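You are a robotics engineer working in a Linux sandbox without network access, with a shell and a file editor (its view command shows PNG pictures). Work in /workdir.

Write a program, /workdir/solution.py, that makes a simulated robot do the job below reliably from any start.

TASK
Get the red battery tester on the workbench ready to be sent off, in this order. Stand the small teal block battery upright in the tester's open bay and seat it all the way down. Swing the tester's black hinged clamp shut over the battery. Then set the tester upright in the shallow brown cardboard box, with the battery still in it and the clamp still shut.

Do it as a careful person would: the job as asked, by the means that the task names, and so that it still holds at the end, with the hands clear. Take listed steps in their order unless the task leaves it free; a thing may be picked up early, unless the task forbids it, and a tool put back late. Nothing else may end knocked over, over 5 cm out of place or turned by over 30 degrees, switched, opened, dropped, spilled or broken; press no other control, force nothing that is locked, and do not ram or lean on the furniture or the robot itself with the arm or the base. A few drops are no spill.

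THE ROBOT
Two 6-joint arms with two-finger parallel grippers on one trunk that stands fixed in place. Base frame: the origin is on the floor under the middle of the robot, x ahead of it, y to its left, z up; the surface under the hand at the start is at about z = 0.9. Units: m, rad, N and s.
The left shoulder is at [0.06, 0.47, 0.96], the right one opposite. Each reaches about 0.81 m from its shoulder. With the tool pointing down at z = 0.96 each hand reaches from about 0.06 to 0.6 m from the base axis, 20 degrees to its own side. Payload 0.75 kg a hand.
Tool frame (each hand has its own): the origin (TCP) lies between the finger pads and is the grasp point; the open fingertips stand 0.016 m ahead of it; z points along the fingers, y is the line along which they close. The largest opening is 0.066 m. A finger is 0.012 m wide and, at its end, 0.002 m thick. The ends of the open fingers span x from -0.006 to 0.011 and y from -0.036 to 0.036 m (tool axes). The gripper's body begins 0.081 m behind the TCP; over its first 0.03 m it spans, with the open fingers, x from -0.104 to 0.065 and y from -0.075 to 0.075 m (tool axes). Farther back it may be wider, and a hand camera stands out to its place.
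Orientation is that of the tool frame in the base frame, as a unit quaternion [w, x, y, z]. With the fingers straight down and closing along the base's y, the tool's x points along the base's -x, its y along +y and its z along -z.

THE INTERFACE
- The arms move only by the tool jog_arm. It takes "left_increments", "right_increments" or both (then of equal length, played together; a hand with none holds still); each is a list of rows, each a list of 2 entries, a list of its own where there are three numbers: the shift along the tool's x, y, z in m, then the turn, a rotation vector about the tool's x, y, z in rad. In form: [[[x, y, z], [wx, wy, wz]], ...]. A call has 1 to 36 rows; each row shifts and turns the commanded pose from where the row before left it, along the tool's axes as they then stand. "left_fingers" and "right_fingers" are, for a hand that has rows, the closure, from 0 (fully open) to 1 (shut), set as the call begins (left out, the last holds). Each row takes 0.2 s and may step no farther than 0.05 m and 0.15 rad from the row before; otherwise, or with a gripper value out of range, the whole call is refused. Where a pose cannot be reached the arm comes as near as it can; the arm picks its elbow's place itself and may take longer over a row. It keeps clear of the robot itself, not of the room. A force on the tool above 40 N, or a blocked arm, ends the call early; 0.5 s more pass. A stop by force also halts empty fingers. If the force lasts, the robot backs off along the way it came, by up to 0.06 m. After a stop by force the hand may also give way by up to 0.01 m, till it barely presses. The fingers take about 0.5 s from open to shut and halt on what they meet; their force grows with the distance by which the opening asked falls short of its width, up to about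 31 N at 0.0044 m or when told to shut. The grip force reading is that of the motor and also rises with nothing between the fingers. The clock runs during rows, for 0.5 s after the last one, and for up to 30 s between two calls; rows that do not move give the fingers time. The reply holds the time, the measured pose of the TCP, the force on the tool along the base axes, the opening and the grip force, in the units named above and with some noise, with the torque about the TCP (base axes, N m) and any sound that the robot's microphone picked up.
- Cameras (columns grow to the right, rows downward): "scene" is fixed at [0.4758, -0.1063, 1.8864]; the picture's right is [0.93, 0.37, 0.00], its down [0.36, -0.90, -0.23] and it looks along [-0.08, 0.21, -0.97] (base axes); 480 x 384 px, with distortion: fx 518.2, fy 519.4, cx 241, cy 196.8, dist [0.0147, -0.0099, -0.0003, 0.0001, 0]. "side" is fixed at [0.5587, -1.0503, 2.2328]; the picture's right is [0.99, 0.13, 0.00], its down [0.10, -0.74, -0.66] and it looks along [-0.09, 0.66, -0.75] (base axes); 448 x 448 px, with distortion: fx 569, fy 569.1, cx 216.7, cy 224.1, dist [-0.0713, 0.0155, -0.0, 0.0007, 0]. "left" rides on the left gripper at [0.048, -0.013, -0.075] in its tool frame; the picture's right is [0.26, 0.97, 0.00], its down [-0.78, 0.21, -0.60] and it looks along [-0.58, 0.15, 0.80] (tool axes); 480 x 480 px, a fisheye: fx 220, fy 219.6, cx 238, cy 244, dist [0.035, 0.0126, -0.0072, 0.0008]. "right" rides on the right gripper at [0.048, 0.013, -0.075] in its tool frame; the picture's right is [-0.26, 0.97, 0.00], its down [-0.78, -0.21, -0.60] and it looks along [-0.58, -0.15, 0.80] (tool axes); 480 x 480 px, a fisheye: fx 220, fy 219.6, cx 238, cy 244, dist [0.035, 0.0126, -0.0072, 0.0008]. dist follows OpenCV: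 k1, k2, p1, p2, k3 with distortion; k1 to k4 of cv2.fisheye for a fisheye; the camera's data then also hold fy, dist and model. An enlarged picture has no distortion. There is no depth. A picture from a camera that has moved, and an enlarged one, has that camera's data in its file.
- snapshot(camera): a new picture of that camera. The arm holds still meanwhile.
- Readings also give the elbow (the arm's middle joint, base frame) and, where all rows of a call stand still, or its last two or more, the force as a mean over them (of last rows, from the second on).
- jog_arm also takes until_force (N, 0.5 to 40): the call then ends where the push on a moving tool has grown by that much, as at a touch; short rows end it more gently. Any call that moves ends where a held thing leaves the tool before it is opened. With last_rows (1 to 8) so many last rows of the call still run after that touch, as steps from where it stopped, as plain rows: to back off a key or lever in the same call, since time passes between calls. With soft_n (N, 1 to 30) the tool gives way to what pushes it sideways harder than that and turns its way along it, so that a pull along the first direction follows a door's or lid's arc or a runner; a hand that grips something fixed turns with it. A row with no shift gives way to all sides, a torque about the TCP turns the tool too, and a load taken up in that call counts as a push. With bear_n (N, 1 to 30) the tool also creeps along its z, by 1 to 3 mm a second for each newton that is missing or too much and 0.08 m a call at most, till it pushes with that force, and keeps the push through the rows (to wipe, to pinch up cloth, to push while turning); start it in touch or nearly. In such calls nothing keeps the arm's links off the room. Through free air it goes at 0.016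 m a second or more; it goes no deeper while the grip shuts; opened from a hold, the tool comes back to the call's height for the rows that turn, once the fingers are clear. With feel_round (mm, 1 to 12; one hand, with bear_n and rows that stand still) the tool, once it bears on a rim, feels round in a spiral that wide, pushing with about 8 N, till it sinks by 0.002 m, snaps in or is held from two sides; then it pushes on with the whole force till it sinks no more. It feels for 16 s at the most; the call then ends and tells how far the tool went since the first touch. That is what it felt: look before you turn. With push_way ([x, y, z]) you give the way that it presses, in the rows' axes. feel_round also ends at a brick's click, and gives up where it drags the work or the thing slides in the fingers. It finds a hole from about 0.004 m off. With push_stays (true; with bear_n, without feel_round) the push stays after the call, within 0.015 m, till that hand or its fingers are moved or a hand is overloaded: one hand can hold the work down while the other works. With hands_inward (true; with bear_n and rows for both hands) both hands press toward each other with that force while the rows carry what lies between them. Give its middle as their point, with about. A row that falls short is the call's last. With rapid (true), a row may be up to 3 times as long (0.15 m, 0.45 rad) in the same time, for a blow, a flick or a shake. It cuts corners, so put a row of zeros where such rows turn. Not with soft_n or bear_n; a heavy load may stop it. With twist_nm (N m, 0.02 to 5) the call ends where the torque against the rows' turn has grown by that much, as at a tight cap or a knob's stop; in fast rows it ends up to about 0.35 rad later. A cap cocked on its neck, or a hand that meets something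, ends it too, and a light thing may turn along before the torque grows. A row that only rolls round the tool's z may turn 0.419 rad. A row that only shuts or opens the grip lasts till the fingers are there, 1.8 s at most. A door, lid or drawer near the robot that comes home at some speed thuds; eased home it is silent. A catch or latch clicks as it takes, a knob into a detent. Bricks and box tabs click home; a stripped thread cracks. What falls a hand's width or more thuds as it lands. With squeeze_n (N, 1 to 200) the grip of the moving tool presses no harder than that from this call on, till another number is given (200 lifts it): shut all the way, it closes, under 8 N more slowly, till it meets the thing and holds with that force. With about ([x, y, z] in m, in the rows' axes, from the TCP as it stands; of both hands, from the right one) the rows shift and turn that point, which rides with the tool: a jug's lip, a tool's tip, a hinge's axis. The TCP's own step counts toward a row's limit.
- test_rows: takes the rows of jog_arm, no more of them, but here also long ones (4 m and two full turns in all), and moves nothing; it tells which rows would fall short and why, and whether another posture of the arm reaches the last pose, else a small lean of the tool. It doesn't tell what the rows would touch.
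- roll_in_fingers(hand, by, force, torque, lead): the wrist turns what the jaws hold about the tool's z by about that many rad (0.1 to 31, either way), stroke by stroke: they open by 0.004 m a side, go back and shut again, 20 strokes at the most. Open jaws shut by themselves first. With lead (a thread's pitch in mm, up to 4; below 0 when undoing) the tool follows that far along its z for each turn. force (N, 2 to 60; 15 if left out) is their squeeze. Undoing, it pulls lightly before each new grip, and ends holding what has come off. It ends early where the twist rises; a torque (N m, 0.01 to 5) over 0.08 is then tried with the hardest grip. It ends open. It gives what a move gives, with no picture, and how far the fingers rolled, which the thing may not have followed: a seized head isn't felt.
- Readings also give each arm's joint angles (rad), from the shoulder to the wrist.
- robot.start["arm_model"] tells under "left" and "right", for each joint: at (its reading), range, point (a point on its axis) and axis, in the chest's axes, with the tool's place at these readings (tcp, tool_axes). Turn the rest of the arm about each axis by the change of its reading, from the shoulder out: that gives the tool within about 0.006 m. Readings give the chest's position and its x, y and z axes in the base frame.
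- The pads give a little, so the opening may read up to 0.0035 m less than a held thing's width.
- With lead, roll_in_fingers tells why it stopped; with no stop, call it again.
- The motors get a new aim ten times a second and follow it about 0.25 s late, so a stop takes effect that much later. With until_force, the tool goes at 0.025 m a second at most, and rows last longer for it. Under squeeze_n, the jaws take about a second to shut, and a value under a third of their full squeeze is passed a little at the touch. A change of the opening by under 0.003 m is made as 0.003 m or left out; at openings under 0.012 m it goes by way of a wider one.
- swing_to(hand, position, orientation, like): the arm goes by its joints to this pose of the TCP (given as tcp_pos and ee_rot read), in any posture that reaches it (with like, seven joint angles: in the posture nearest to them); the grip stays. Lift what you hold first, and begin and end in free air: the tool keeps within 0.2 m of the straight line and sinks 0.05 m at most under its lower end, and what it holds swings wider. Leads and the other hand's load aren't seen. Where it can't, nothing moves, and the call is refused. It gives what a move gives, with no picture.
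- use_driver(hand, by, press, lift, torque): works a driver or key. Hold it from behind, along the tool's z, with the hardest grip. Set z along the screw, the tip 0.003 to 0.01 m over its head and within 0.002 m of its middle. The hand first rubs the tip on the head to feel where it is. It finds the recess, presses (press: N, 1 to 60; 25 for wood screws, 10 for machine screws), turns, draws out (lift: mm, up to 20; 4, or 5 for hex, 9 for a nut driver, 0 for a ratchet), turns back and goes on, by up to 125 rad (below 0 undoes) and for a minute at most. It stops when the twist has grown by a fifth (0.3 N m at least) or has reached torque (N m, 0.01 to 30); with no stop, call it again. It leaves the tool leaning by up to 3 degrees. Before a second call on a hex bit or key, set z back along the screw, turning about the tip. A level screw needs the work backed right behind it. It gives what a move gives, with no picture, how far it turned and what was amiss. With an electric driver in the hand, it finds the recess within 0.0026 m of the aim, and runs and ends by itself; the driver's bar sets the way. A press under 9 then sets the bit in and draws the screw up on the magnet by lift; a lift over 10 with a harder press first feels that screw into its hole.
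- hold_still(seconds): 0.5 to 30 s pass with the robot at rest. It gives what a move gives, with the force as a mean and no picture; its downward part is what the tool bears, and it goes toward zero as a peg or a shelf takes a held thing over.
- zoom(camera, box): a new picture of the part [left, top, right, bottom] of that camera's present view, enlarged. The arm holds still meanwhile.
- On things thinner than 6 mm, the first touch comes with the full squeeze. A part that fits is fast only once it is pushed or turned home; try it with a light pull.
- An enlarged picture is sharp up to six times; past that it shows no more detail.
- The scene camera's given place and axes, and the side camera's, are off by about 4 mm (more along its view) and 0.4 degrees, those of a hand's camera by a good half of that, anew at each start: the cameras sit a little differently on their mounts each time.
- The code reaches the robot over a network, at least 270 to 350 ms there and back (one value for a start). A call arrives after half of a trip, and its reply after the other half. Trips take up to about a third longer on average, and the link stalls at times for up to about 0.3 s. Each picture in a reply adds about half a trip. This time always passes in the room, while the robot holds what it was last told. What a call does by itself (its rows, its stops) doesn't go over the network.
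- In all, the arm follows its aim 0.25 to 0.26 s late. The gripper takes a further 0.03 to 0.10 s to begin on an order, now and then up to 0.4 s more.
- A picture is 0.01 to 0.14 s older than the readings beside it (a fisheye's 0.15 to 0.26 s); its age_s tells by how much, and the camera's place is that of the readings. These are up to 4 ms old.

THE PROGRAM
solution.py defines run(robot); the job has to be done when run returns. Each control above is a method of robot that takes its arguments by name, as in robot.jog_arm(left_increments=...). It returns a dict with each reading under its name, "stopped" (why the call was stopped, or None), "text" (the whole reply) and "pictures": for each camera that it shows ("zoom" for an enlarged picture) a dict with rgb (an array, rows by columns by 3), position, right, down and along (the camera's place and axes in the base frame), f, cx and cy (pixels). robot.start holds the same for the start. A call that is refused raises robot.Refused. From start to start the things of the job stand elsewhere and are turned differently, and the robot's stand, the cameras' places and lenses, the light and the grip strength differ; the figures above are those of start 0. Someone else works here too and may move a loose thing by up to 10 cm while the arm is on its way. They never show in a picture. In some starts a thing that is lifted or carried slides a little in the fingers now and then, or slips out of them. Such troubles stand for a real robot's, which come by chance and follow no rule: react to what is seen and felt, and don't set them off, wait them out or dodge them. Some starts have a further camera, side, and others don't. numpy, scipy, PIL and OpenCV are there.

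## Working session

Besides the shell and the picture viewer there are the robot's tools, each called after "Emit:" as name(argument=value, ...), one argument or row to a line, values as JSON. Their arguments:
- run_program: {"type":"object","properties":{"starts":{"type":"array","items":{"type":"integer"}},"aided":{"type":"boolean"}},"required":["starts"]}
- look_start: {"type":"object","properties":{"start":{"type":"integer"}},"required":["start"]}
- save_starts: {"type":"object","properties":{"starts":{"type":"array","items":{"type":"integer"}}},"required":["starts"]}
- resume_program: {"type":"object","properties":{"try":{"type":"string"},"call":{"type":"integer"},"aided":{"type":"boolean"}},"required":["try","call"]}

Start 0 reads:
clock: 0.0
left_tcp_pos: [0.3014, 0.1872, 1.172]
left_ee_rot: [-0.003, 0.0, 1.0, 0.004]
left_contact_force: [0.6, -0.4, 0.0]
left_wrist_torque: [0.02, -0.01, 0.0]
left_opening: 0.066
left_finger_force: 0.1
left_joint angles: [0.864, 0.138, 0.0, 1.011, 0.0, 2.005, 0.864]
left_elbow: [0.1249, 0.394, 1.2491]
right_tcp_pos: [0.2841, -0.0608, 1.1394]
right_ee_rot: [-0.003, -0.001, 1.0, -0.005]
right_contact_force: [0.8, 1.2, 1.7]
right_wrist_torque: [-0.02, 0.09, 0.04]
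right_opening: 0.066
right_finger_force: 0.1
right_joint angles: [1.07, 0.597, 0.0, 0.391, 0.0, 2.164, 1.068]
right_elbow: [0.165, -0.279, 1.1742]
chest position: [-0.0001, 0.0001, 0.96]
chest axes: [[1.0, 0.0, 0.0], [0.0, 1.0, 0.0], [0.0, 0.0, 1.0]]
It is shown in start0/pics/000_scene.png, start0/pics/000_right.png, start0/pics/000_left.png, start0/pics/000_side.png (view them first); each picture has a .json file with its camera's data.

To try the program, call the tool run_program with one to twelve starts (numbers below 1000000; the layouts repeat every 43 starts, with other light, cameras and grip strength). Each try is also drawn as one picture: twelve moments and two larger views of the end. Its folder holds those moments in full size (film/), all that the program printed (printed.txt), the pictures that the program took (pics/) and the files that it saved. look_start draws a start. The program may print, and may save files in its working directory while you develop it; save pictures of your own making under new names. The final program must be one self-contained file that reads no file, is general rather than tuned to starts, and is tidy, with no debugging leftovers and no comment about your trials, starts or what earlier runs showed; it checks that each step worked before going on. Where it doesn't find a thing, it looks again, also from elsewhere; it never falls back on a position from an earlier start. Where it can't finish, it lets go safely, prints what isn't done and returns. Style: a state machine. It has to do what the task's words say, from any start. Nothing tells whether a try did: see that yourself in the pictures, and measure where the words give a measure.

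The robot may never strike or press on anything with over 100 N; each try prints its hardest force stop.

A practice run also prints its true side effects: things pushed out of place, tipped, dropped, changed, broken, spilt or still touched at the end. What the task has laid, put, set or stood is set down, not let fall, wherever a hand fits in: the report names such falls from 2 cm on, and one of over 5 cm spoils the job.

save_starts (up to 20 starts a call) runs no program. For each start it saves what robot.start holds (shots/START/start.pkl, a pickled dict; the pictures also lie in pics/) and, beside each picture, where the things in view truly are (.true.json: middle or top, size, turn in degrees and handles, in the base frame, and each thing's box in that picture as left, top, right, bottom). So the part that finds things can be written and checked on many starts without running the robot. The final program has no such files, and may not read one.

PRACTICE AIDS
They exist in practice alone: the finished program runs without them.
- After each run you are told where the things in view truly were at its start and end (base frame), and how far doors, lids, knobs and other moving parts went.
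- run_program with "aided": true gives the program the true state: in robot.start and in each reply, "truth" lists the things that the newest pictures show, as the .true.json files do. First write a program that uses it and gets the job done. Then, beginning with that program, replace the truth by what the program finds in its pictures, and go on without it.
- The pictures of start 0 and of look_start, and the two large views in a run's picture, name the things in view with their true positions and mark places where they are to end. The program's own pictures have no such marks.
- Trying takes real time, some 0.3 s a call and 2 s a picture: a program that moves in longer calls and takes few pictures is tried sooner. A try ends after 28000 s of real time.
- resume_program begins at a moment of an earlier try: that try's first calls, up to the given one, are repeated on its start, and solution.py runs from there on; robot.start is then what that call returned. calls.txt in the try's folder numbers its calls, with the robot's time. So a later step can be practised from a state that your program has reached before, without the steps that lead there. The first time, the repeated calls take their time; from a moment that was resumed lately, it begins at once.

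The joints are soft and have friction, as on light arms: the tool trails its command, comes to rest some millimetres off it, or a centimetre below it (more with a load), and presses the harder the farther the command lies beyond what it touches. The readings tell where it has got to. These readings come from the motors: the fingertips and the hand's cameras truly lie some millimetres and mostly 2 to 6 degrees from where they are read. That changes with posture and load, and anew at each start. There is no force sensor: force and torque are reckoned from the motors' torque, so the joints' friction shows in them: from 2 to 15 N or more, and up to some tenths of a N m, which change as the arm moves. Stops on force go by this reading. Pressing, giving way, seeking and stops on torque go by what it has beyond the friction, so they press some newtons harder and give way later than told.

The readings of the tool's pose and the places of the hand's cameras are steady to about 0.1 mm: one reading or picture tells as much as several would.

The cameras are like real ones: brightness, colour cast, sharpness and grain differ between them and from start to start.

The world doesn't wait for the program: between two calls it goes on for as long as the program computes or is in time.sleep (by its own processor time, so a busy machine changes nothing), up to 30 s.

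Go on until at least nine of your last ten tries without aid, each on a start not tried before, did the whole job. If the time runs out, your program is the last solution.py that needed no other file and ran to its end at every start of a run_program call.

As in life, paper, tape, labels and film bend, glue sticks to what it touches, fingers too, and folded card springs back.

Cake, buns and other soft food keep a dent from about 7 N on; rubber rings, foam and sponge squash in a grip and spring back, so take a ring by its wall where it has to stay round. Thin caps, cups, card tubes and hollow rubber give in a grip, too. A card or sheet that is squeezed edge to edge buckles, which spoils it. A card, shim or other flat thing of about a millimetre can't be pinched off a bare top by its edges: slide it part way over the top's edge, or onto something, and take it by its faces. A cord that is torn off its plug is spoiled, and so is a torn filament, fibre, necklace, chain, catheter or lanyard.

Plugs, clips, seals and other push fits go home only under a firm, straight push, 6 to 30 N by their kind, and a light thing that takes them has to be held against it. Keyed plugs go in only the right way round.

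```bash
cd /workdir; ls -laR . | head -60; cat start0/pics/*.json; nproc; python3 -V
```

```text
.:
total 16
drwxr-xr-x  4 agent agent 4096 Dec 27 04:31 .
drwxr-xr-x 22 root  root  4096 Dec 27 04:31 ..
drwxr-xr-x  2 agent agent 4096 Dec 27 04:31 pics
drwxr-xr-x  3 agent agent 4096 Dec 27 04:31 start0

./pics:
total 8
drwxr-xr-x 2 agent agent 4096 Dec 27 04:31 .
drwxr-xr-x 4 agent agent 4096 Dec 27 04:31 ..

./start0:
total 12
drwxr-xr-x 3 agent agent 4096 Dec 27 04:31 .
drwxr-xr-x 4 agent agent 4096 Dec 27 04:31 ..
drwxr-xr-x 2 agent agent 4096 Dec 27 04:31 pics

./start0/pics:
total 1124
drwxr-xr-x 2 agent agent   4096 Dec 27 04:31 .
drwxr-xr-x 3 agent agent   4096 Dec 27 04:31 ..
-rw-r--r-- 1 agent agent    272 Jan  1  1970 000_left.json
-rw-r--r-- 1 agent agent 282624 Jan  1  1970 000_left.png
-rw-r--r-- 1 agent agent    272 Jan  1  1970 000_right.json
-rw-r--r-- 1 agent agent 259169 Jan  1  1970 000_right.png
-rw-r--r-- 1 agent agent    277 Jan  1  1970 000_scene.json
-rw-r--r-- 1 agent agent 252337 Jan  1  1970 000_scene.png
-rw-r--r-- 1 agent agent    273 Jan  1  1970 000_side.json
-rw-r--r-- 1 agent agent 323904 Jan  1  1970 000_side.png
{"position": [0.2533, 0.1728, 1.2466], "right": [-0.2556, 0.9668, 0.0119], "down": [0.7799, 0.1988, 0.5935], "along": [0.5714, 0.161, -0.8047], "f": 220.0, "cx": 238.0, "cy": 244.0, "fy": 219.6, "dist": [0.035, 0.0126, -0.0072, 0.0008], "model": "fisheye", "age_s": 0.203}{"position": [0.237, -0.0466, 1.214], "right": [0.2556, 0.9668, -0.0093], "down": [0.7786, -0.2001, 0.5948], "along": [0.5732, -0.1592, -0.8039], "f": 220.0, "cx": 238.0, "cy": 244.0, "fy": 219.6, "dist": [0.035, 0.0126, -0.0072, 0.0008], "model": "fisheye", "age_s": 0.2}{"position": [0.4758, -0.1063, 1.8864], "right": [0.9275, 0.3738, 0.0], "down": [0.3642, -0.9036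, -0.2258], "along": [-0.0844, 0.2094, -0.9742], "f": 518.2, "cx": 241.0, "cy": 196.8, "fy": 519.4, "dist": [0.0147, -0.0099, -0.0003, 0.0001, 0], "model": "radial", "age_s": 0.105}{"position": [0.5587, -1.0503, 2.2328], "right": [0.9912, 0.1327, 0.0], "down": [0.0991, -0.7404, -0.6648], "along": [-0.0882, 0.6589, -0.747], "f": 569.0, "cx": 216.7, "cy": 224.1, "fy": 569.1, "dist": [-0.0713, 0.0155, -0.0, 0.0007, 0], "model": "radial", "age_s": 0.086}2
Python 3.13.15
```

View /workdir/start0/pics/000_scene.png

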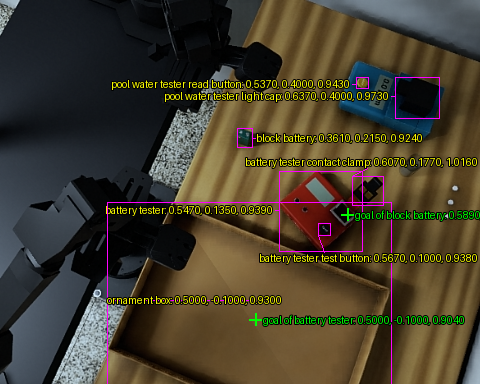

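View /workdir/start0/pics/000_right.png

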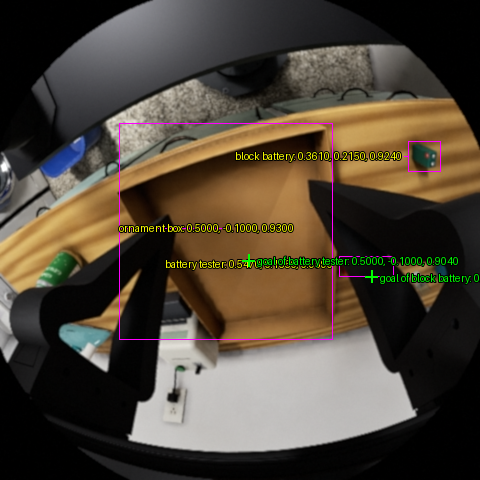

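View /workdir/start0/pics/000_left.png

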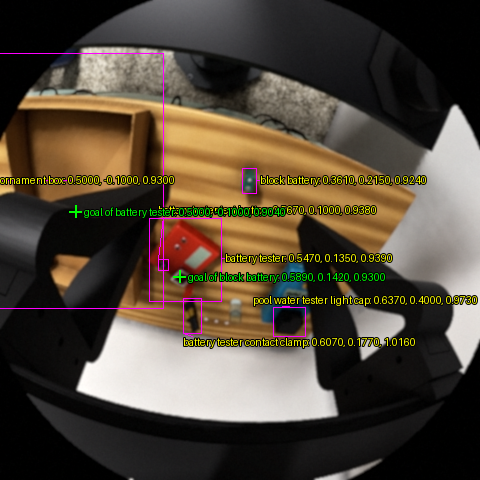

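View /workdir/start0/pics/000_side.png

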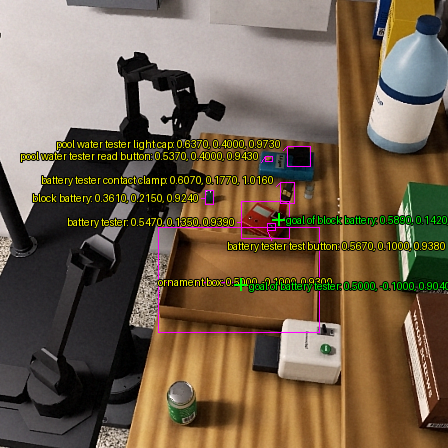

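Emit:
save_starts(
  starts=[0,1,2,3,4,5,6,7,8,9,10,11,12,13,14,15,16,17,18,19],
)

```text
shots/0: start.pkl, pics/000_scene.true.json, pics/000_right.true.json, pics/000_left.true.json, pics/000_side.true.json
shots/1: start.pkl, pics/000_scene.true.json, pics/000_right.true.json, pics/000_left.true.json, pics/000_side.true.json
shots/2: start.pkl, pics/000_scene.true.json, pics/000_right.true.json, pics/000_left.true.json, pics/000_side.true.json
shots/3: start.pkl, pics/000_scene.true.json, pics/000_right.true.json, pics/000_left.true.json, pics/000_side.true.json
shots/4: start.pkl, pics/000_scene.true.json, pics/000_right.true.json, pics/000_left.true.json, pics/000_side.true.json
shots/5: start.pkl, pics/000_scene.true.json, pics/000_right.true.json, pics/000_left.true.json, pics/000_side.true.json
shots/6: start.pkl, pics/000_scene.true.json, pics/000_right.true.json, pics/000_left.true.json, pics/000_side.true.json
shots/7: start.pkl, pics/000_scene.true.json, pics/000_right.true.json, pics/000_left.true.json, pics/000_side.true.json
shots/8: start.pkl, pics/000_scene.true.json, pics/000_right.true.json, pics/000_left.true.json, pics/000_side.true.json
shots/9: start.pkl, pics/000_scene.true.json, pics/000_right.true.json, pics/000_left.true.json, pics/000_side.true.json
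shots/10: start.pkl, pics/000_scene.true.json, pics/000_right.true.json, pics/000_left.true.json, pics/000_side.true.json
shots/11: start.pkl, pics/000_scene.true.json, pics/000_right.true.json, pics/000_left.true.json, pics/000_side.true.json
shots/12: start.pkl, pics/000_scene.true.json, pics/000_right.true.json, pics/000_left.true.json, pics/000_side.true.json
shots/13: start.pkl, pics/000_scene.true.json, pics/000_right.true.json, pics/000_left.true.json, pics/000_side.true.json
shots/14: start.pkl, pics/000_scene.true.json, pics/000_right.true.json, pics/000_left.true.json, pics/000_side.true.json
shots/15: start.pkl, pics/000_scene.true.json, pics/000_right.true.json, pics/000_left.true.json, pics/000_side.true.json
shots/16: start.pkl, pics/000_scene.true.json, pics/000_right.true.json, pics/000_left.true.json, pics/000_side.true.json
shots/17: start.pkl, pics/000_scene.true.json, pics/000_right.true.json, pics/000_left.true.json, pics/000_side.true.json
shots/18: start.pkl, pics/000_scene.true.json, pics/000_right.true.json, pics/000_left.true.json, pics/000_side.true.json
shots/19: start.pkl, pics/000_scene.true.json, pics/000_right.true.json, pics/000_left.true.json, pics/000_side.true.json
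```

```bash
cd /workdir; ls -R shots/0; python3 -m json.tool shots/0/pics/000_scene.true.json | tr -d ' \n' ; echo; python3 -c "
import pickle,numpy as np
s=pickle.load(open('shots/0/start.pkl','rb'))
for k,v in s.items():
    if k=='pictures':
        for c,p in v.items(): print(c,{a:(b.shape if a=='rgb' else b) for a,b in p.items()})
    else: print(k,repr(v))
"; pip list 2>/dev/null
```

```text
shots/0:
pics
start.pkl

shots/0/pics:
000_left.json
000_left.png
000_left.true.json
000_right.json
000_right.png
000_right.true.json
000_scene.json
000_scene.png
000_scene.true.json
000_side.json
000_side.png
000_side.true.json
{"time_s":0.0,"things":[{"name":"blockbattery","centre":[0.361,0.215,0.924],"size":[0.026,0.017,0.048],"yaw":-178.0,"tilt":0,"foot_top_z":[0.9,0.948],"box":[237,128,252,147]},{"name":"batterytesterbay","top":[0.589,0.142,0.93],"size":[0.024,0.032],"yaw":-117.0},{"name":"batterytestercontactclamp","centre":[0.607,0.177,1.016],"handles":[[0.611,0.186,1.033]],"moves":"turns","axis":[-0.89,0.46,0.0],"pivot":[0.571,0.182,0.985],"now":115.0,"shut_open":[0.0,115.0],"box":[352,176,383,205]},{"name":"batterytester","centre":[0.547,0.135,0.939],"size":[0.12,0.1,0.079],"yaw":-27.0,"tilt":0,"foot_top_z":[0.9,0.979],"box":[279,171,362,251]},{"name":"ornamentbox","top":[0.5,-0.1,0.904],"size":[0.414,0.274],"yaw":-180.0},{"name":"ornamentbox","centre":[0.5,-0.1,0.93],"size":[0.42,0.28,0.06],"yaw":-180.0,"tilt":0,"foot_top_z":[0.9,0.96],"box":[107,202,391,394]},{"name":"batterytestertestbutton","centre":[0.567,0.1,0.938],"handles":[[0.567,0.1,0.942]],"moves":"slides","axis":[0.0,0.0,-1.0],"now":-0.0,"shut_open":[0.0,0.004],"box":[318,223,330,235]},{"name":"poolwatertesterreadbutton","centre":[0.537,0.4,0.943],"handles":[[0.537,0.4,0.947]],"moves":"slides","axis":[0.0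,0.0,-1.0],"now":-0.0,"shut_open":[0.0,0.004],"box":[356,77,368,88]},{"name":"poolwatertesterlightcap","centre":[0.637,0.4,0.973],"handles":[[0.607,0.4,0.98]],"moves":"turns","axis":[0.0,1.0,0.0],"pivot":[0.674,0.4,0.947],"now":-0.0,"shut_open":[0.0,110.0],"box":[395,77,439,118]}]}
stopped None
text 'clock: 0.0\nleft_tcp_pos: [0.3014, 0.1872, 1.172]\nleft_ee_rot: [-0.003, 0.0, 1.0, 0.004]\nleft_contact_force: [0.6, -0.4, 0.0]\nleft_wrist_torque: [0.02, -0.01, 0.0]\nleft_opening: 0.066\nleft_finger_force: 0.1\nleft_joint angles: [0.864, 0.138, 0.0, 1.011, 0.0, 2.005, 0.864]\nleft_elbow: [0.1249, 0.394, 1.2491]\nright_tcp_pos: [0.2841, -0.0608, 1.1394]\nright_ee_rot: [-0.003, -0.001, 1.0, -0.005]\nright_contact_force: [0.8, 1.2, 1.7]\nright_wrist_torque: [-0.02, 0.09, 0.04]\nright_opening: 0.066\nright_finger_force: 0.1\nright_joint angles: [1.07, 0.597, 0.0, 0.391, 0.0, 2.164, 1.068]\nright_elbow: [0.165, -0.279, 1.1742]\nchest position: [-0.0001, 0.0001, 0.96]\nchest axes: [[1.0, 0.0, 0.0], [0.0, 1.0, 0.0], [0.0, 0.0, 1.0]]'
clock 0.0
left_tcp_pos [0.3014, 0.1872, 1.172]
left_ee_rot [-0.003, 0.0, 1.0, 0.004]
left_contact_force [0.6, -0.4, 0.0]
left_wrist_torque [0.02, -0.01, 0.0]
left_opening 0.066
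left_finger_force 0.1
left_joint angles [0.864, 0.138, 0.0, 1.011, 0.0, 2.005, 0.864]
left_elbow [0.1249, 0.394, 1.2491]
right_tcp_pos [0.2841, -0.0608, 1.1394]
right_ee_rot [-0.003, -0.001, 1.0, -0.005]
right_contact_force [0.8, 1.2, 1.7]
right_wrist_torque [-0.02, 0.09, 0.04]
right_opening 0.066
right_finger_force 0.1
right_joint angles [1.07, 0.597, 0.0, 0.391, 0.0, 2.164, 1.068]
right_elbow [0.165, -0.279, 1.1742]
chest position [-0.0001, 0.0001, 0.96]
chest axes [[1.0, 0.0, 0.0], [0.0, 1.0, 0.0], [0.0, 0.0, 1.0]]
scene {'position': array([ 0.4758, -0.1063,  1.8864]), 'right': array([0.9275, 0.3738, 0.    ]), 'down': array([ 0.3642, -0.9036, -0.2258]), 'along': array([-0.0844,  0.2094, -0.9742]), 'f': 518.2, 'cx': 241.0, 'cy': 196.8, 'fy': 519.4, 'dist': array([ 0.0147, -0.0099, -0.0003,  0.0001,  0.    ]), 'model': 'radial', 'age_s': 0.105, 'rgb': (384, 480, 3)}
right {'position': array([ 0.237 , -0.0466,  1.214 ]), 'right': array([ 0.2556,  0.9668, -0.0093]), 'down': array([ 0.7786, -0.2001,  0.5948]), 'along': array([ 0.5732, -0.1592, -0.8039]), 'f': 220.0, 'cx': 238.0, 'cy': 244.0, 'fy': 219.6, 'dist': array([ 0.035 ,  0.0126, -0.0072,  0.0008]), 'model': 'fisheye', 'age_s': 0.2, 'rgb': (480, 480, 3)}
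left {'position': array([0.2533, 0.1728, 1.2466]), 'right': array([-0.2556,  0.9668,  0.0119]), 'down': array([0.7799, 0.1988, 0.5935]), 'along': array([ 0.5714,  0.161 , -0.8047]), 'f': 220.0, 'cx': 238.0, 'cy': 244.0, 'fy': 219.6, 'dist': array([ 0.035 ,  0.0126, -0.0072,  0.0008]), 'model': 'fisheye', 'age_s': 0.203, 'rgb': (480, 480, 3)}
side {'position': array([ 0.5587, -1.0503,  2.2328]), 'right': array([0.9912, 0.1327, 0.    ]), 'down': array([ 0.0991, -0.7404, -0.6648]), 'along': array([-0.0882,  0.6589, -0.747 ]), 'f': 569.0, 'cx': 216.7, 'cy': 224.1, 'fy': 569.1, 'dist': array([-0.0713,  0.0155, -0.    ,  0.0007,  0.    ]), 'model': 'radial', 'age_s': 0.086, 'rgb': (448, 448, 3)}
arm_model {'left': {'at': [0.86376, 0.1384, 0.0, 1.01072, 0.00017, 2.00451, 0.86341], 'range': [[-3.05433, 3.05433], [-1.81514, 1.22173], [0.0, 0.0], [0.03491, 3.10669], [-3.05433, 3.05433], [-1.8326, 2.19911], [-3.05433, 3.05433]], 'point': [[0.06, 0.47, -0.048], [0.06, 0.47, 0.0], [0.06, 0.47, 0.0], [0.1252, 0.3937, 0.2889], [0.2437, 0.2549, 0.3708], [0.303, 0.1856, 0.4117], [0.3022, 0.1865, 0.307]], 'axis': [[0.0, 0.0, -1.0], [0.7603, 0.6495, 0.0], [0.0, 0.0, 0.0], [0.7603, 0.6495, 0.0], [-0.5926, 0.6937, -0.4093], [0.7604, 0.6495, -0.0002], [0.008, -0.0091, 0.9999]], 'slides': [False, False, False, False, False, False, False], 'tcp': [0.3015, 0.1874, 0.212], 'tool_axes': [[-1.0, -0.0003, 0.0072], [-0.0002, 1.0, 0.0091], [-0.0072, 0.0091, -0.9999]]}, 'right': {'at': [1.06971, 0.5976, 0.0, 0.39165, 0.00017, 2.16351, 1.06797], 'range': [[-3.05433, 3.05433], [-1.81514, 1.22173], [0.0, 0.0], [0.03491, 3.10669], [-3.05433, 3.05433], [-1.8326, 2.19911], [-3.05433, 3.05433]], 'point': [[0.06, -0.47, -0.0481], [0.06, -0.47, 0.0], [0.06, -0.47, 0.0], [0.1647, -0.2788, 0.2145], [0.245, -0.1322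, 0.3243], [0.2852, -0.0589, 0.3793], [0.2846, -0.0599, 0.2745]], 'axis': [[0.0, 0.0, 1.0], [-0.877, 0.4804, 0.0], [0.0, 0.0, 0.0], [-0.877, 0.4804, 0.0], [0.4015, 0.7329, 0.5492], [-0.8771, 0.4804, 0.0001], [-0.0056, -0.0099, -0.9999]], 'slides': [False, False, False, False, False, False, False], 'tcp': [0.2842, -0.0609, 0.1795], 'tool_axes': [[-1.0, -0.001, 0.0048], [-0.0011, 1.0, -0.0099], [-0.0048, -0.0099, -0.9999]]}}
```

Emit:
save_starts(
  starts=[20,21,22,23,24,25,26,27,28,29,30,31,32,33,34,35,36,37,38,39],
)

```text
shots/20: start.pkl, pics/000_scene.true.json, pics/000_right.true.json, pics/000_left.true.json, pics/000_side.true.json
shots/21: start.pkl, pics/000_scene.true.json, pics/000_right.true.json, pics/000_left.true.json, pics/000_side.true.json
shots/22: start.pkl, pics/000_scene.true.json, pics/000_right.true.json, pics/000_left.true.json, pics/000_side.true.json
shots/23: start.pkl, pics/000_scene.true.json, pics/000_right.true.json, pics/000_left.true.json, pics/000_side.true.json
shots/24: start.pkl, pics/000_scene.true.json, pics/000_right.true.json, pics/000_left.true.json, pics/000_side.true.json
shots/25: start.pkl, pics/000_scene.true.json, pics/000_right.true.json, pics/000_left.true.json, pics/000_side.true.json
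shots/26: start.pkl, pics/000_scene.true.json, pics/000_right.true.json, pics/000_left.true.json, pics/000_side.true.json
shots/27: start.pkl, pics/000_scene.true.json, pics/000_right.true.json, pics/000_left.true.json, pics/000_side.true.json
shots/28: start.pkl, pics/000_scene.true.json, pics/000_right.true.json, pics/000_left.true.json, pics/000_side.true.json
shots/29: start.pkl, pics/000_scene.true.json, pics/000_right.true.json, pics/000_left.true.json, pics/000_side.true.json
shots/30: start.pkl, pics/000_scene.true.json, pics/000_right.true.json, pics/000_left.true.json, pics/000_side.true.json
shots/31: start.pkl, pics/000_scene.true.json, pics/000_right.true.json, pics/000_left.true.json, pics/000_side.true.json
shots/32: start.pkl, pics/000_scene.true.json, pics/000_right.true.json, pics/000_left.true.json, pics/000_side.true.json
shots/33: start.pkl, pics/000_scene.true.json, pics/000_right.true.json, pics/000_left.true.json, pics/000_side.true.json
shots/34: start.pkl, pics/000_scene.true.json, pics/000_right.true.json, pics/000_left.true.json, pics/000_side.true.json
shots/35: start.pkl, pics/000_scene.true.json, pics/000_right.true.json, pics/000_left.true.json, pics/000_side.true.json
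shots/36: start.pkl, pics/000_scene.true.json, pics/000_right.true.json, pics/000_left.true.json, pics/000_side.true.json
shots/37: start.pkl, pics/000_scene.true.json, pics/000_right.true.json, pics/000_left.true.json, pics/000_side.true.json
shots/38: start.pkl, pics/000_scene.true.json, pics/000_right.true.json, pics/000_left.true.json, pics/000_side.true.json
shots/39: start.pkl, pics/000_scene.true.json, pics/000_right.true.json, pics/000_left.true.json, pics/000_side.true.json
```

Emit:
save_starts(
  starts=[40,41,42],
)

```text
shots/40: start.pkl, pics/000_scene.true.json, pics/000_right.true.json, pics/000_left.true.json, pics/000_side.true.json
shots/41: start.pkl, pics/000_scene.true.json, pics/000_right.true.json, pics/000_left.true.json, pics/000_side.true.json
shots/42: start.pkl, pics/000_scene.true.json, pics/000_right.true.json, pics/000_left.true.json, pics/000_side.true.json
```

```bash
cd /workdir; cat > tab.py <<'E'
import json,glob,pickle,numpy as np
for s in range(43):
    T={}
    for f in glob.glob(f'shots/{s}/pics/*.true.json'):
        for t in json.load(open(f))['things']:
            T[t['name']+('_top' if 'top' in t else '')]=t
    st=pickle.load(open(f'shots/{s}/start.pkl','rb'))
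    b=T['block battery'];t=T['battery tester'];bay=T['battery tester bay_top'];c=T['battery tester contact clamp'];bx=T['ornament box']
    print(s,'bat',b['centre'],b['yaw'],b['tilt'],b['size'],'| T',t['centre'],t['yaw'],t['size'],'| bay',bay['top'],bay['yaw'],'| cl',c['now'],'| box',bx['centre'],bx['yaw'],bx['size'],[k for k in T if 'batter' not in k and 'ornament' not in k], list(st['pictures']))
E
python3 tab.py
```

```text
0 bat [0.361, 0.215, 0.924] -178.0 0 [0.026, 0.017, 0.048] | T [0.547, 0.135, 0.939] -27.0 [0.12, 0.1, 0.079] | bay [0.589, 0.142, 0.93] -117.0 | cl 115.0 | box [0.5, -0.1, 0.93] -180.0 [0.42, 0.28, 0.06] ['pool water tester read button', 'pool water tester light cap'] ['scene', 'right', 'left', 'side']Traceback (most recent call last):
  File "/workdir/tab.py", line 8, in <module>
    b=T['block battery'];t=T['battery tester'];bay=T['battery tester bay_top'];c=T['battery tester contact clamp'];bx=T['ornament box']
                                                                                                                      ~^^^^^^^^^^^^^^^^
KeyError: 'ornament box'
```

```bash
cd /workdir; python3 -c "
from PIL import Image
for k in range(4):
    im=Image.new('RGB',(480*4,384*3))
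    for i in range(12):
        s=k*12+i
        if s<43: im.paste(Image.open(f'shots/{s}/pics/000_scene.png'),(480*(i%4),384*(i//4)))
    im.save(f'pics/m{k}.png')
"; python3 -c "import cv2,scipy,numpy;print(cv2.__version__,scipy.__version__,numpy.__version__)"; python3 -c "import mujoco" ; python3 -c "import matplotlib"; python3 -c "import torch"; python3 -c "import sklearn"; free -g; which gcc
```

```text
4.12.0 1.16.1 2.3.5
               total        used        free      shared  buff/cache   available
Mem:               3           0           3           0           0           3
Swap:              0           0           0Traceback (most recent call last):
  File "<string>", line 1, in <module>
    import matplotlib
ModuleNotFoundError: No module named 'matplotlib'
Traceback (most recent call last):
  File "<string>", line 1, in <module>
    import torch
ModuleNotFoundError: No module named 'torch'
Traceback (most recent call last):
  File "<string>", line 1, in <module>
    import sklearn
ModuleNotFoundError: No module named 'sklearn'
which: no gcc in (/usr/local/sbin:/usr/local/bin:/usr/sbin:/usr/bin:/sbin:/bin)
```

```bash
cd /workdir; cat > tab.py <<'E'
import json,glob,pickle,numpy as np
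for s in range(43):
    T={}
    for f in glob.glob(f'shots/{s}/pics/*.true.json'):
        for t in json.load(open(f))['things']:
            T[t['name']+('_top' if 'top' in t else '')]=t
    st=pickle.load(open(f'shots/{s}/start.pkl','rb'))
    b=T['block battery'];t=T['battery tester'];bay=T['battery tester bay_top'];c=T['battery tester contact clamp']
    bn=[k for k in T if k.endswith('_top') and 'bay' not in k][0][:-4]
    bx=T[bn]
    print(s,'bat',b['centre'],b['yaw'],b['tilt'],b['size'],'| T',t['centre'],t['yaw'],t['size'],'| bay',bay['top'],bay['size'],'| cl',c['now'],'|',bn,bx['centre'],bx['yaw'],bx['size'],[k for k in T if 'batter' not in k and bn not in k], len(st['pictures']))
E
python3 tab.py
```

```text
0 bat [0.361, 0.215, 0.924] -178.0 0 [0.026, 0.017, 0.048] | T [0.547, 0.135, 0.939] -27.0 [0.12, 0.1, 0.079] | bay [0.589, 0.142, 0.93] [0.024, 0.032] | cl 115.0 | ornament box [0.5, -0.1, 0.93] -180.0 [0.42, 0.28, 0.06] ['pool water tester read button', 'pool water tester light cap'] 4Traceback (most recent call last):
  File "/workdir/tab.py", line 10, in <module>
    bx=T[bn]
       ~^^^^
KeyError: 'ornament box'
```

View /workdir/pics/m0.png

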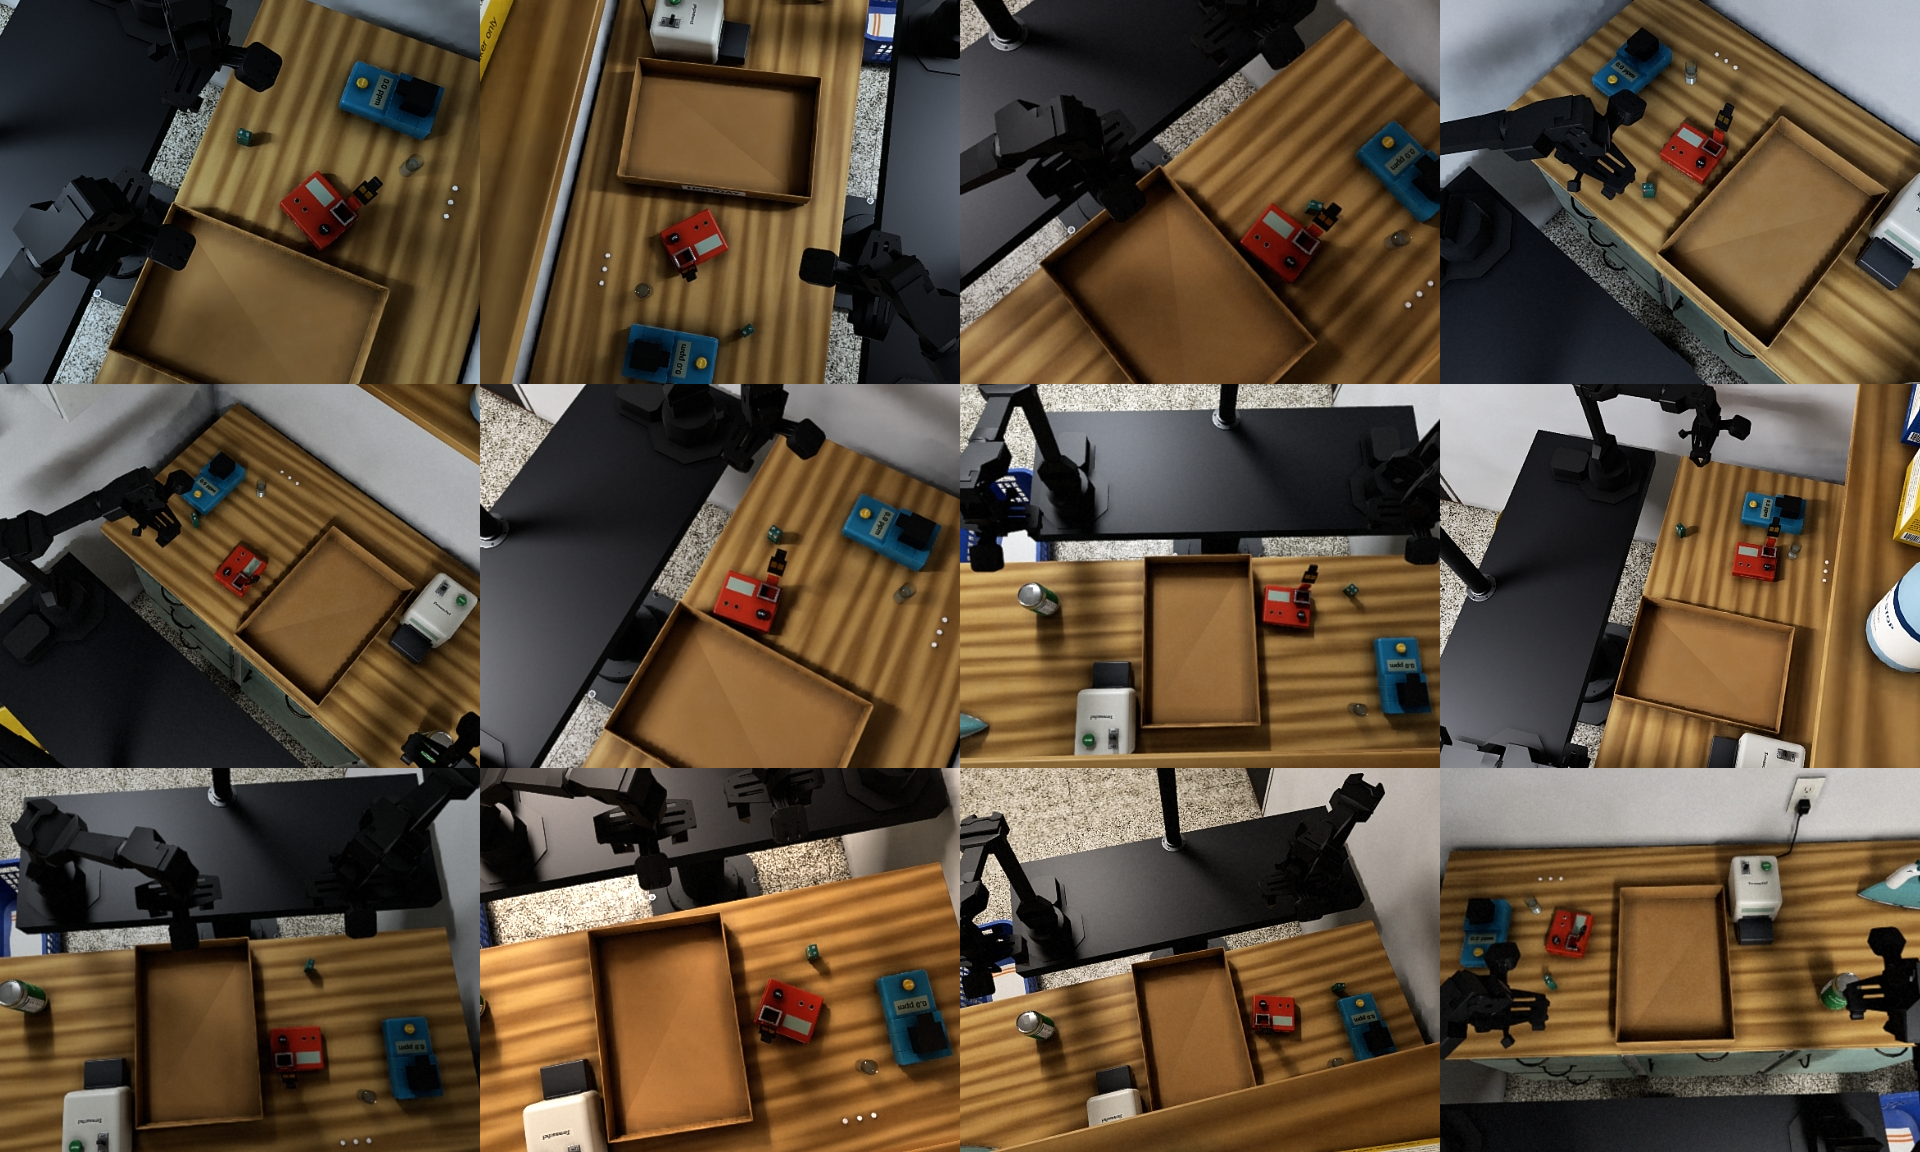

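```bash
cd /workdir; cat > tab.py <<'E'
import json,glob,pickle,numpy as np
for s in range(43):
    T={}
    for f in glob.glob(f'shots/{s}/pics/*.true.json'):
        for t in json.load(open(f))['things']:
            T[t['name']+('_top' if 'top' in t else '')]=t
    st=pickle.load(open(f'shots/{s}/start.pkl','rb'))
    b=T['block battery'];t=T['battery tester'];bay=T['battery tester bay_top'];c=T['battery tester contact clamp']
    bx=T['ornament box_top']
    print(s,'bat',b['centre'],b['yaw'],b['tilt'],'| T',t['centre'],t['yaw'],t['size'],'| bay',bay['top'],bay['yaw'],'| cl',c['now'],'|',bx['top'],bx['yaw'],T.get('pool water tester light cap',{}).get('pivot'), len(st['pictures']), np.round(st['left_tcp_pos'],2),np.round(st['right_tcp_pos'],2))
E
python3 tab.py; cat shots/1/pics/000_scene.true.json
```

```text
0 bat [0.361, 0.215, 0.924] -178.0 0 | T [0.547, 0.135, 0.939] -27.0 [0.12, 0.1, 0.079] | bay [0.589, 0.142, 0.93] -117.0 | cl 115.0 | [0.5, -0.1, 0.904] -180.0 [0.674, 0.4, 0.947] 4 [0.3  0.19 1.17] [ 0.28 -0.06  1.14]
1 bat [0.455, 0.323, 0.924] -139.0 0 | T [0.597, 0.159, 0.939] 36.0 [0.12, 0.1, 0.079] | bay [0.61, 0.199, 0.93] -54.0 | cl 115.0 | [0.58, -0.096, 0.904] -177.0 [0.674, 0.4, 0.947] 4 [0.29 0.2  1.16] [ 0.3  -0.47  1.16]
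2 bat [0.536, 0.21, 0.924] -145.0 0 | T [0.543, 0.118, 0.939] 10.0 [0.12, 0.1, 0.079] | bay [0.572, 0.148, 0.93] -80.0 | cl 115.0 | [0.5, -0.1, 0.904] -180.0 [0.674, 0.4, 0.947] 4 [0.27 0.23 1.14] [ 0.28 -0.06  1.14]
3 bat [0.39, 0.203, 0.924] 133.0 0 | T [0.526, 0.191, 0.939] -84.0 [0.12, 0.1, 0.079] | bay [0.554, 0.16, 0.93] -174.0 | cl 115.0 | [0.5, -0.05, 0.904] -180.0 None 4 [0.29 0.21 1.14] [ 0.3  -0.47  1.16]
4 bat [0.476, 0.356, 0.924] -122.0 0 | T [0.447, 0.154, 0.939] -176.0 [0.12, 0.1, 0.079] | bay [0.415, 0.126, 0.93] 94.0 | cl 115.0 | [0.5, -0.1, 0.904] -180.0 [0.674, 0.4, 0.947] 4 [0.3  0.29 1.18] [ 0.3  -0.47  1.16]
5 bat [0.388, 0.272, 0.924] -10.0 0 | T [0.407, 0.114, 0.939] 9.0 [0.12, 0.1, 0.079] | bay [0.437, 0.144, 0.93] -81.0 | cl 115.0 | [0.5, -0.1, 0.904] -180.0 [0.674, 0.4, 0.947] 4 [0.3  0.29 1.14] [ 0.3  -0.47  1.16]
6 bat [0.384, 0.3, 0.924] 42.0 0 | T [0.422, 0.13, 0.939] 82.0 [0.12, 0.1, 0.079] | bay [0.402, 0.167, 0.93] -8.0 | cl 115.0 | [0.5, -0.1, 0.904] -180.0 [0.674, 0.4, 0.947] 4 [0.3  0.29 1.18] [ 0.3  -0.47  1.16]
7 bat [0.344, 0.276, 0.924] -42.0 0 | T [0.575, 0.228, 0.939] 2.0 [0.12, 0.1, 0.079] | bay [0.608, 0.254, 0.93] -88.0 | cl 115.0 | [0.5, -0.1, 0.904] -180.0 [0.674, 0.4, 0.947] 4 [0.38 0.4  1.14] [ 0.3  -0.47  1.16]
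8 bat [0.365, 0.186, 0.924] 162.0 0 | T [0.563, 0.134, 0.939] -91.0 [0.12, 0.1, 0.079] | bay [0.587, 0.099, 0.93] 179.0 | cl 115.0 | [0.5, -0.1, 0.904] 180.0 [0.674, 0.4, 0.947] 4 [0.28 0.21 1.14] [ 0.28 -0.09  1.14]
9 bat [0.48, 0.177, 0.924] -1.0 0 | T [0.59, 0.103, 0.939] -122.0 [0.12, 0.1, 0.079] | bay [0.593, 0.061, 0.93] 148.0 | cl 115.0 | [0.568, -0.145, 0.904] -3.0 None 4 [0.27 0.12 1.14] [ 0.28 -0.09  1.14]
10 bat [0.475, 0.365, 0.924] -102.0 0 | T [0.506, 0.156, 0.939] -107.0 [0.12, 0.1, 0.079] | bay [0.52, 0.116, 0.93] 163.0 | cl 115.0 | [0.492, -0.085, 0.904] 178.0 [0.674, 0.4, 0.947] 4 [0.29 0.2  1.17] [ 0.3  -0.47  1.16]
11 bat [0.457, 0.215, 0.924] -150.0 0 | T [0.596, 0.177, 0.939] 169.0 [0.12, 0.1, 0.079] | bay [0.558, 0.159, 0.93] 79.0 | cl 115.0 | [0.5, -0.1, 0.904] -180.0 [0.674, 0.4, 0.947] 4 [0.3  0.19 1.14] [ 0.3  -0.47  1.16]
12 bat [0.447, 0.242, 0.924] 120.0 0 | T [0.64, 0.19, 0.939] 143.0 [0.12, 0.1, 0.079] | bay [0.598, 0.19, 0.93] 53.0 | cl 115.0 | [0.55, -0.05, 0.904] -180.0 None 4 [0.28 0.21 1.14] [ 0.3  -0.47  1.16]
13 bat [0.405, 0.181, 0.924] -71.0 0 | T [0.625, 0.14, 0.939] 17.0 [0.12, 0.1, 0.079] | bay [0.65, 0.173, 0.93] -73.0 | cl 115.0 | [0.555, -0.08, 0.904] -1.0 None 4 [0.29 0.21 1.17] [ 0.28 -0.07  1.14]
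14 bat [0.416, 0.291, 0.924] -84.0 0 | T [0.582, 0.231, 0.939] 21.0 [0.12, 0.1, 0.079] | bay [0.605, 0.266, 0.93] -69.0 | cl 115.0 | [0.49, -0.024, 0.904] -4.0 [0.724, 0.45, 0.947] 4 [0.32 0.27 1.14] [ 0.3  -0.47  1.16]
15 bat [0.571, 0.282, 0.924] -39.0 0 | T [0.588, 0.117, 0.939] -10.0 [0.12, 0.1, 0.079] | bay [0.626, 0.136, 0.93] -100.0 | cl 115.0 | [0.5, -0.1, 0.904] -180.0 [0.674, 0.4, 0.947] 4 [0.28 0.21 1.14] [ 0.3  -0.47  1.16]
16 bat [0.612, 0.244, 0.924] -68.0 0 | T [0.46, 0.15, 0.939] 55.0 [0.12, 0.1, 0.079] | bay [0.459, 0.192, 0.93] -35.0 | cl 115.0 | [0.5, -0.1, 0.904] -180.0 [0.674, 0.4, 0.947] 4 [0.28 0.22 1.14] [ 0.3  -0.47  1.16]
17 bat [0.425, 0.356, 0.924] -111.0 0 | T [0.412, 0.145, 0.939] -117.0 [0.12, 0.1, 0.079] | bay [0.419, 0.103, 0.93] 153.0 | cl 115.0 | [0.5, -0.1, 0.904] -180.0 [0.674, 0.4, 0.947] 4 [0.27 0.23 1.14] [ 0.3  -0.47  1.16]
18 bat [0.435, 0.287, 0.924] 93.0 0 | T [0.545, 0.182, 0.939] -94.0 [0.12, 0.1, 0.079] | bay [0.568, 0.146, 0.93] 176.0 | cl 115.0 | [0.5, -0.1, 0.904] 180.0 [0.674, 0.4, 0.947] 4 [0.29 0.2  1.14] [ 0.28 -0.06  1.14]
19 bat [0.385, 0.337, 0.924] 133.0 0 | T [0.619, 0.259, 0.939] 19.0 [0.12, 0.1, 0.079] | bay [0.643, 0.294, 0.93] -71.0 | cl 115.0 | [0.487, 0.004, 0.904] -177.0 [0.674, 0.5, 0.947] 4 [0.3  0.29 1.18] [ 0.3  -0.47  1.16]
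20 bat [0.481, 0.285, 0.924] -60.0 0 | T [0.496, 0.088, 0.939] 133.0 [0.12, 0.1, 0.079] | bay [0.455, 0.096, 0.93] 43.0 | cl 115.0 | [0.55, -0.15, 0.904] -180.0 None 4 [0.3  0.18 1.14] [ 0.28 -0.06  1.14]
21 bat [0.576, 0.254, 0.924] -59.0 0 | T [0.468, 0.152, 0.939] 153.0 [0.12, 0.1, 0.079] | bay [0.426, 0.145, 0.93] 63.0 | cl 115.0 | [0.5, -0.1, 0.904] -180.0 [0.674, 0.4, 0.947] 4 [0.31 0.28 1.14] [ 0.3  -0.47  1.16]
22 bat [0.559, 0.248, 0.924] 18.0 0 | T [0.429, 0.157, 0.939] -73.0 [0.12, 0.1, 0.079] | bay [0.463, 0.132, 0.93] -163.0 | cl 115.0 | [0.5, -0.1, 0.904] 180.0 [0.674, 0.4, 0.947] 4 [0.29 0.2  1.14] [ 0.28 -0.06  1.14]
23 bat [0.538, 0.268, 0.924] -5.0 0 | T [0.394, 0.128, 0.939] 166.0 [0.12, 0.1, 0.079] | bay [0.355, 0.112, 0.93] 76.0 | cl 115.0 | [0.5, -0.1, 0.904] -180.0 [0.674, 0.4, 0.947] 4 [0.29 0.21 1.14] [ 0.3  -0.47  1.16]
24 bat [0.447, 0.211, 0.924] 133.0 0 | T [0.572, 0.206, 0.939] 95.0 [0.12, 0.1, 0.079] | bay [0.544, 0.238, 0.93] 5.0 | cl 115.0 | [0.557, -0.089, 0.904] 178.0 [0.674, 0.4, 0.947] 4 [0.3  0.29 1.14] [ 0.3  -0.47  1.16]
25 bat [0.397, 0.258, 0.924] 130.0 0 | T [0.634, 0.181, 0.939] 148.0 [0.12, 0.1, 0.079] | bay [0.592, 0.178, 0.93] 58.0 | cl 115.0 | [0.55, -0.05, 0.904] -180.0 None 4 [0.29 0.21 1.14] [ 0.3  -0.47  1.16]
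26 bat [0.434, 0.245, 0.924] -59.0 0 | T [0.458, 0.109, 0.939] 117.0 [0.12, 0.1, 0.079] | bay [0.42, 0.128, 0.93] 27.0 | cl 115.0 | [0.55, -0.15, 0.904] 180.0 None 4 [0.28 0.22 1.16] [ 0.28 -0.07  1.14]
27 bat [0.518, 0.361, 0.924] -89.0 0 | T [0.457, 0.219, 0.939] 175.0 [0.12, 0.1, 0.079] | bay [0.421, 0.197, 0.93] 85.0 | cl 115.0 | [0.5, -0.05, 0.904] -180.0 [0.674, 0.45, 0.947] 4 [0.34 0.33 1.14] [ 0.3  -0.47  1.16]
28 bat [0.501, 0.135, 0.924] 95.0 0 | T [0.611, 0.123, 0.939] -15.0 [0.12, 0.1, 0.079] | bay [0.65, 0.138, 0.93] -105.0 | cl 115.0 | [0.574, -0.125, 0.904] -6.0 None 4 [0.28 0.22 1.14] [ 0.3  -0.47  1.16]
29 bat [0.532, 0.185, 0.924] -34.0 0 | T [0.46, 0.074, 0.939] -5.0 [0.12, 0.1, 0.079] | bay [0.496, 0.096, 0.93] -95.0 | cl 115.0 | [0.59, -0.15, 0.904] 0.0 [0.724, 0.35, 0.947] 4 [0.31 0.17 1.14] [ 0.28 -0.06  1.14]
30 bat [0.558, 0.206, 0.924] 36.0 0 | T [0.419, 0.103, 0.939] 84.0 [0.12, 0.1, 0.079] | bay [0.398, 0.139, 0.93] -6.0 | cl 115.0 | [0.5, -0.15, 0.904] 180.0 [0.674, 0.35, 0.947] 4 [0.27 0.23 1.14] [ 0.28 -0.07  1.14]
31 bat [0.48, 0.195, 0.924] 101.0 0 | T [0.652, 0.197, 0.939] -151.0 [0.12, 0.1, 0.079] | bay [0.635, 0.159, 0.93] 119.0 | cl 115.0 | [0.55, -0.05, 0.904] -180.0 None 4 [0.3  0.19 1.14] [ 0.3  -0.47  1.16]
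32 bat [0.377, 0.203, 0.924] 29.0 0 | T [0.529, 0.161, 0.939] 1.0 [0.12, 0.1, 0.079] | bay [0.562, 0.187, 0.93] -89.0 | cl 115.0 | [0.5, -0.05, 0.904] -180.0 None 4 [0.28 0.22 1.14] [ 0.3  -0.47  1.16]
33 bat [0.359, 0.277, 0.924] 64.0 0 | T [0.591, 0.203, 0.939] 1.0 [0.12, 0.1, 0.079] | bay [0.624, 0.229, 0.93] -89.0 | cl 115.0 | [0.543, -0.042, 0.904] -11.0 [0.674, 0.4, 0.947] 4 [0.28 0.22 1.14] [ 0.3  -0.47  1.16]
34 bat [0.516, 0.17, 0.924] -166.0 0 | T [0.581, 0.297, 0.939] -97.0 [0.12, 0.1, 0.079] | bay [0.602, 0.26, 0.93] 173.0 | cl 115.0 | [0.492, -0.028, 0.904] 178.0 [0.674, 0.45, 0.947] 4 [0.31 0.28 1.14] [ 0.3  -0.47  1.16]
35 bat [0.595, 0.084, 0.924] -138.0 0 | T [0.423, 0.108, 0.939] -24.0 [0.12, 0.1, 0.079] | bay [0.464, 0.117, 0.93] -114.0 | cl 115.0 | [0.55, -0.15, 0.904] -180.0 None 4 [0.31 0.18 1.17] [ 0.28 -0.07  1.14]
36 bat [0.414, 0.372, 0.924] 149.0 0 | T [0.399, 0.144, 0.939] -172.0 [0.12, 0.1, 0.079] | bay [0.369, 0.114, 0.93] 98.0 | cl 115.0 | [0.468, -0.081, 0.904] 180.0 [0.674, 0.4, 0.947] 4 [0.27 0.23 1.14] [ 0.3  -0.47  1.16]
37 bat [0.386, 0.363, 0.924] -38.0 0 | T [0.558, 0.125, 0.939] -159.0 [0.12, 0.1, 0.079] | bay [0.535, 0.09, 0.93] 111.0 | cl 115.0 | [0.5, -0.1, 0.904] -180.0 [0.674, 0.4, 0.947] 4 [0.3  0.19 1.14] [ 0.3  -0.47  1.16]
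38 bat [0.391, 0.236, 0.924] 105.0 0 | T [0.549, 0.097, 0.939] -144.0 [0.12, 0.1, 0.079] | bay [0.536, 0.057, 0.93] 126.0 | cl 115.0 | [0.55, -0.15, 0.904] -180.0 None 4 [0.26 0.12 1.14] [ 0.27 -0.11  1.14]
39 bat [0.548, 0.267, 0.924] 45.0 0 | T [0.549, 0.114, 0.939] -50.0 [0.12, 0.1, 0.079] | bay [0.59, 0.104, 0.93] -140.0 | cl 115.0 | [0.529, -0.136, 0.904] -3.0 [0.724, 0.35, 0.947] 4 [0.3  0.18 1.14] [ 0.28 -0.09  1.14]
40 bat [0.463, 0.317, 0.924] 18.0 0 | T [0.635, 0.234, 0.939] 94.0 [0.12, 0.1, 0.079] | bay [0.608, 0.266, 0.93] 4.0 | cl 115.0 | [0.497, -0.008, 0.904] 175.0 [0.724, 0.4, 0.947] 4 [0.32 0.27 1.14] [ 0.3  -0.47  1.16]
41 bat [0.488, 0.339, 0.924] 82.0 0 | T [0.433, 0.114, 0.939] -175.0 [0.12, 0.1, 0.079] | bay [0.401, 0.086, 0.93] 95.0 | cl 115.0 | [0.55, -0.1, 0.904] -180.0 None 4 [0.29 0.2  1.17] [ 0.28 -0.07  1.14]
42 bat [0.398, 0.193, 0.924] -159.0 0 | T [0.52, 0.121, 0.939] 83.0 [0.12, 0.1, 0.079] | bay [0.499, 0.158, 0.93] -7.0 | cl 115.0 | [0.55, -0.15, 0.904] -180.0 [0.724, 0.35, 0.947] 4 [0.32 0.27 1.14] [ 0.3  -0.47  1.16]
{"time_s": 0.0, "things": [{"name": "block battery", "centre": [0.455, 0.323, 0.924], "size": [0.026, 0.017, 0.048], "yaw": -139.0, "tilt": 0, "foot_top_z": [0.9, 0.948], "box": [260, 323, 275, 338]}, {"name": "battery tester bay", "top": [0.61, 0.199, 0.93], "size": [0.024, 0.032], "yaw": -54.0}, {"name": "battery tester contact clamp", "centre": [0.586, 0.232, 1.016], "handles": [[0.58, 0.239, 1.033]], "moves": "turns", "axis": [-0.81, -0.59, 0.0], "pivot": [0.566, 0.202, 0.985], "now": 115.0, "shut_open": [0.0, 115.0], "box": [200, 263, 218, 282]}, {"name": "battery tester", "centre": [0.597, 0.159, 0.939], "size": [0.12, 0.1, 0.079], "yaw": 36.0, "tilt": 0, "foot_top_z": [0.9, 0.979], "box": [180, 208, 248, 274]}, {"name":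 "ornament box", "top": [0.58, -0.096, 0.904], "size": [0.414, 0.274], "yaw": -177.0}, {"name": "empty can", "centre": [0.4, -0.5, 0.961], "size": [0.066, 0.066, 0.122], "yaw": -90.0, "tilt": 0, "foot_top_z": [0.9, 1.022]}, {"name": "pool water tester read button", "centre": [0.537, 0.4, 0.943], "handles": [[0.537, 0.4, 0.947]], "moves": "slides", "axis": [0.0, 0.0, -1.0], "now": -0.0, "shut_open": [0.0, 0.004], "box": [216, 358, 226, 369]}, {"name": "battery tester test button", "centre": [0.637, 0.161, 0.938], "handles": [[0.637, 0.161, 0.942]], "moves": "slides", "axis": [0.0, 0.0, -1.0], "now": -0.0, "shut_open": [0.0, 0.004], "box": [190, 233, 200, 243]}, {"name": "pool water tester light cap", "centre": [0.637, 0.4, 0.973], "handles": [[0.607, 0.4, 0.98]], "moves": "turns", "axis": [0.0, 1.0, 0.0], "pivot": [0.674, 0.4, 0.947], "now": -0.0, "shut_open": [0.0, 110.0], "box": [149, 338, 191, 372]}, {"name": "pool water tester", "centre": [0.6, 0.4, 0.922], "size": [0.1, 0.18, 0.045], "yaw": -90.0, "tilt": 0, "foot_top_z": [0.9, 0.945], "box": [141, 323, 239, 390]}]}
```

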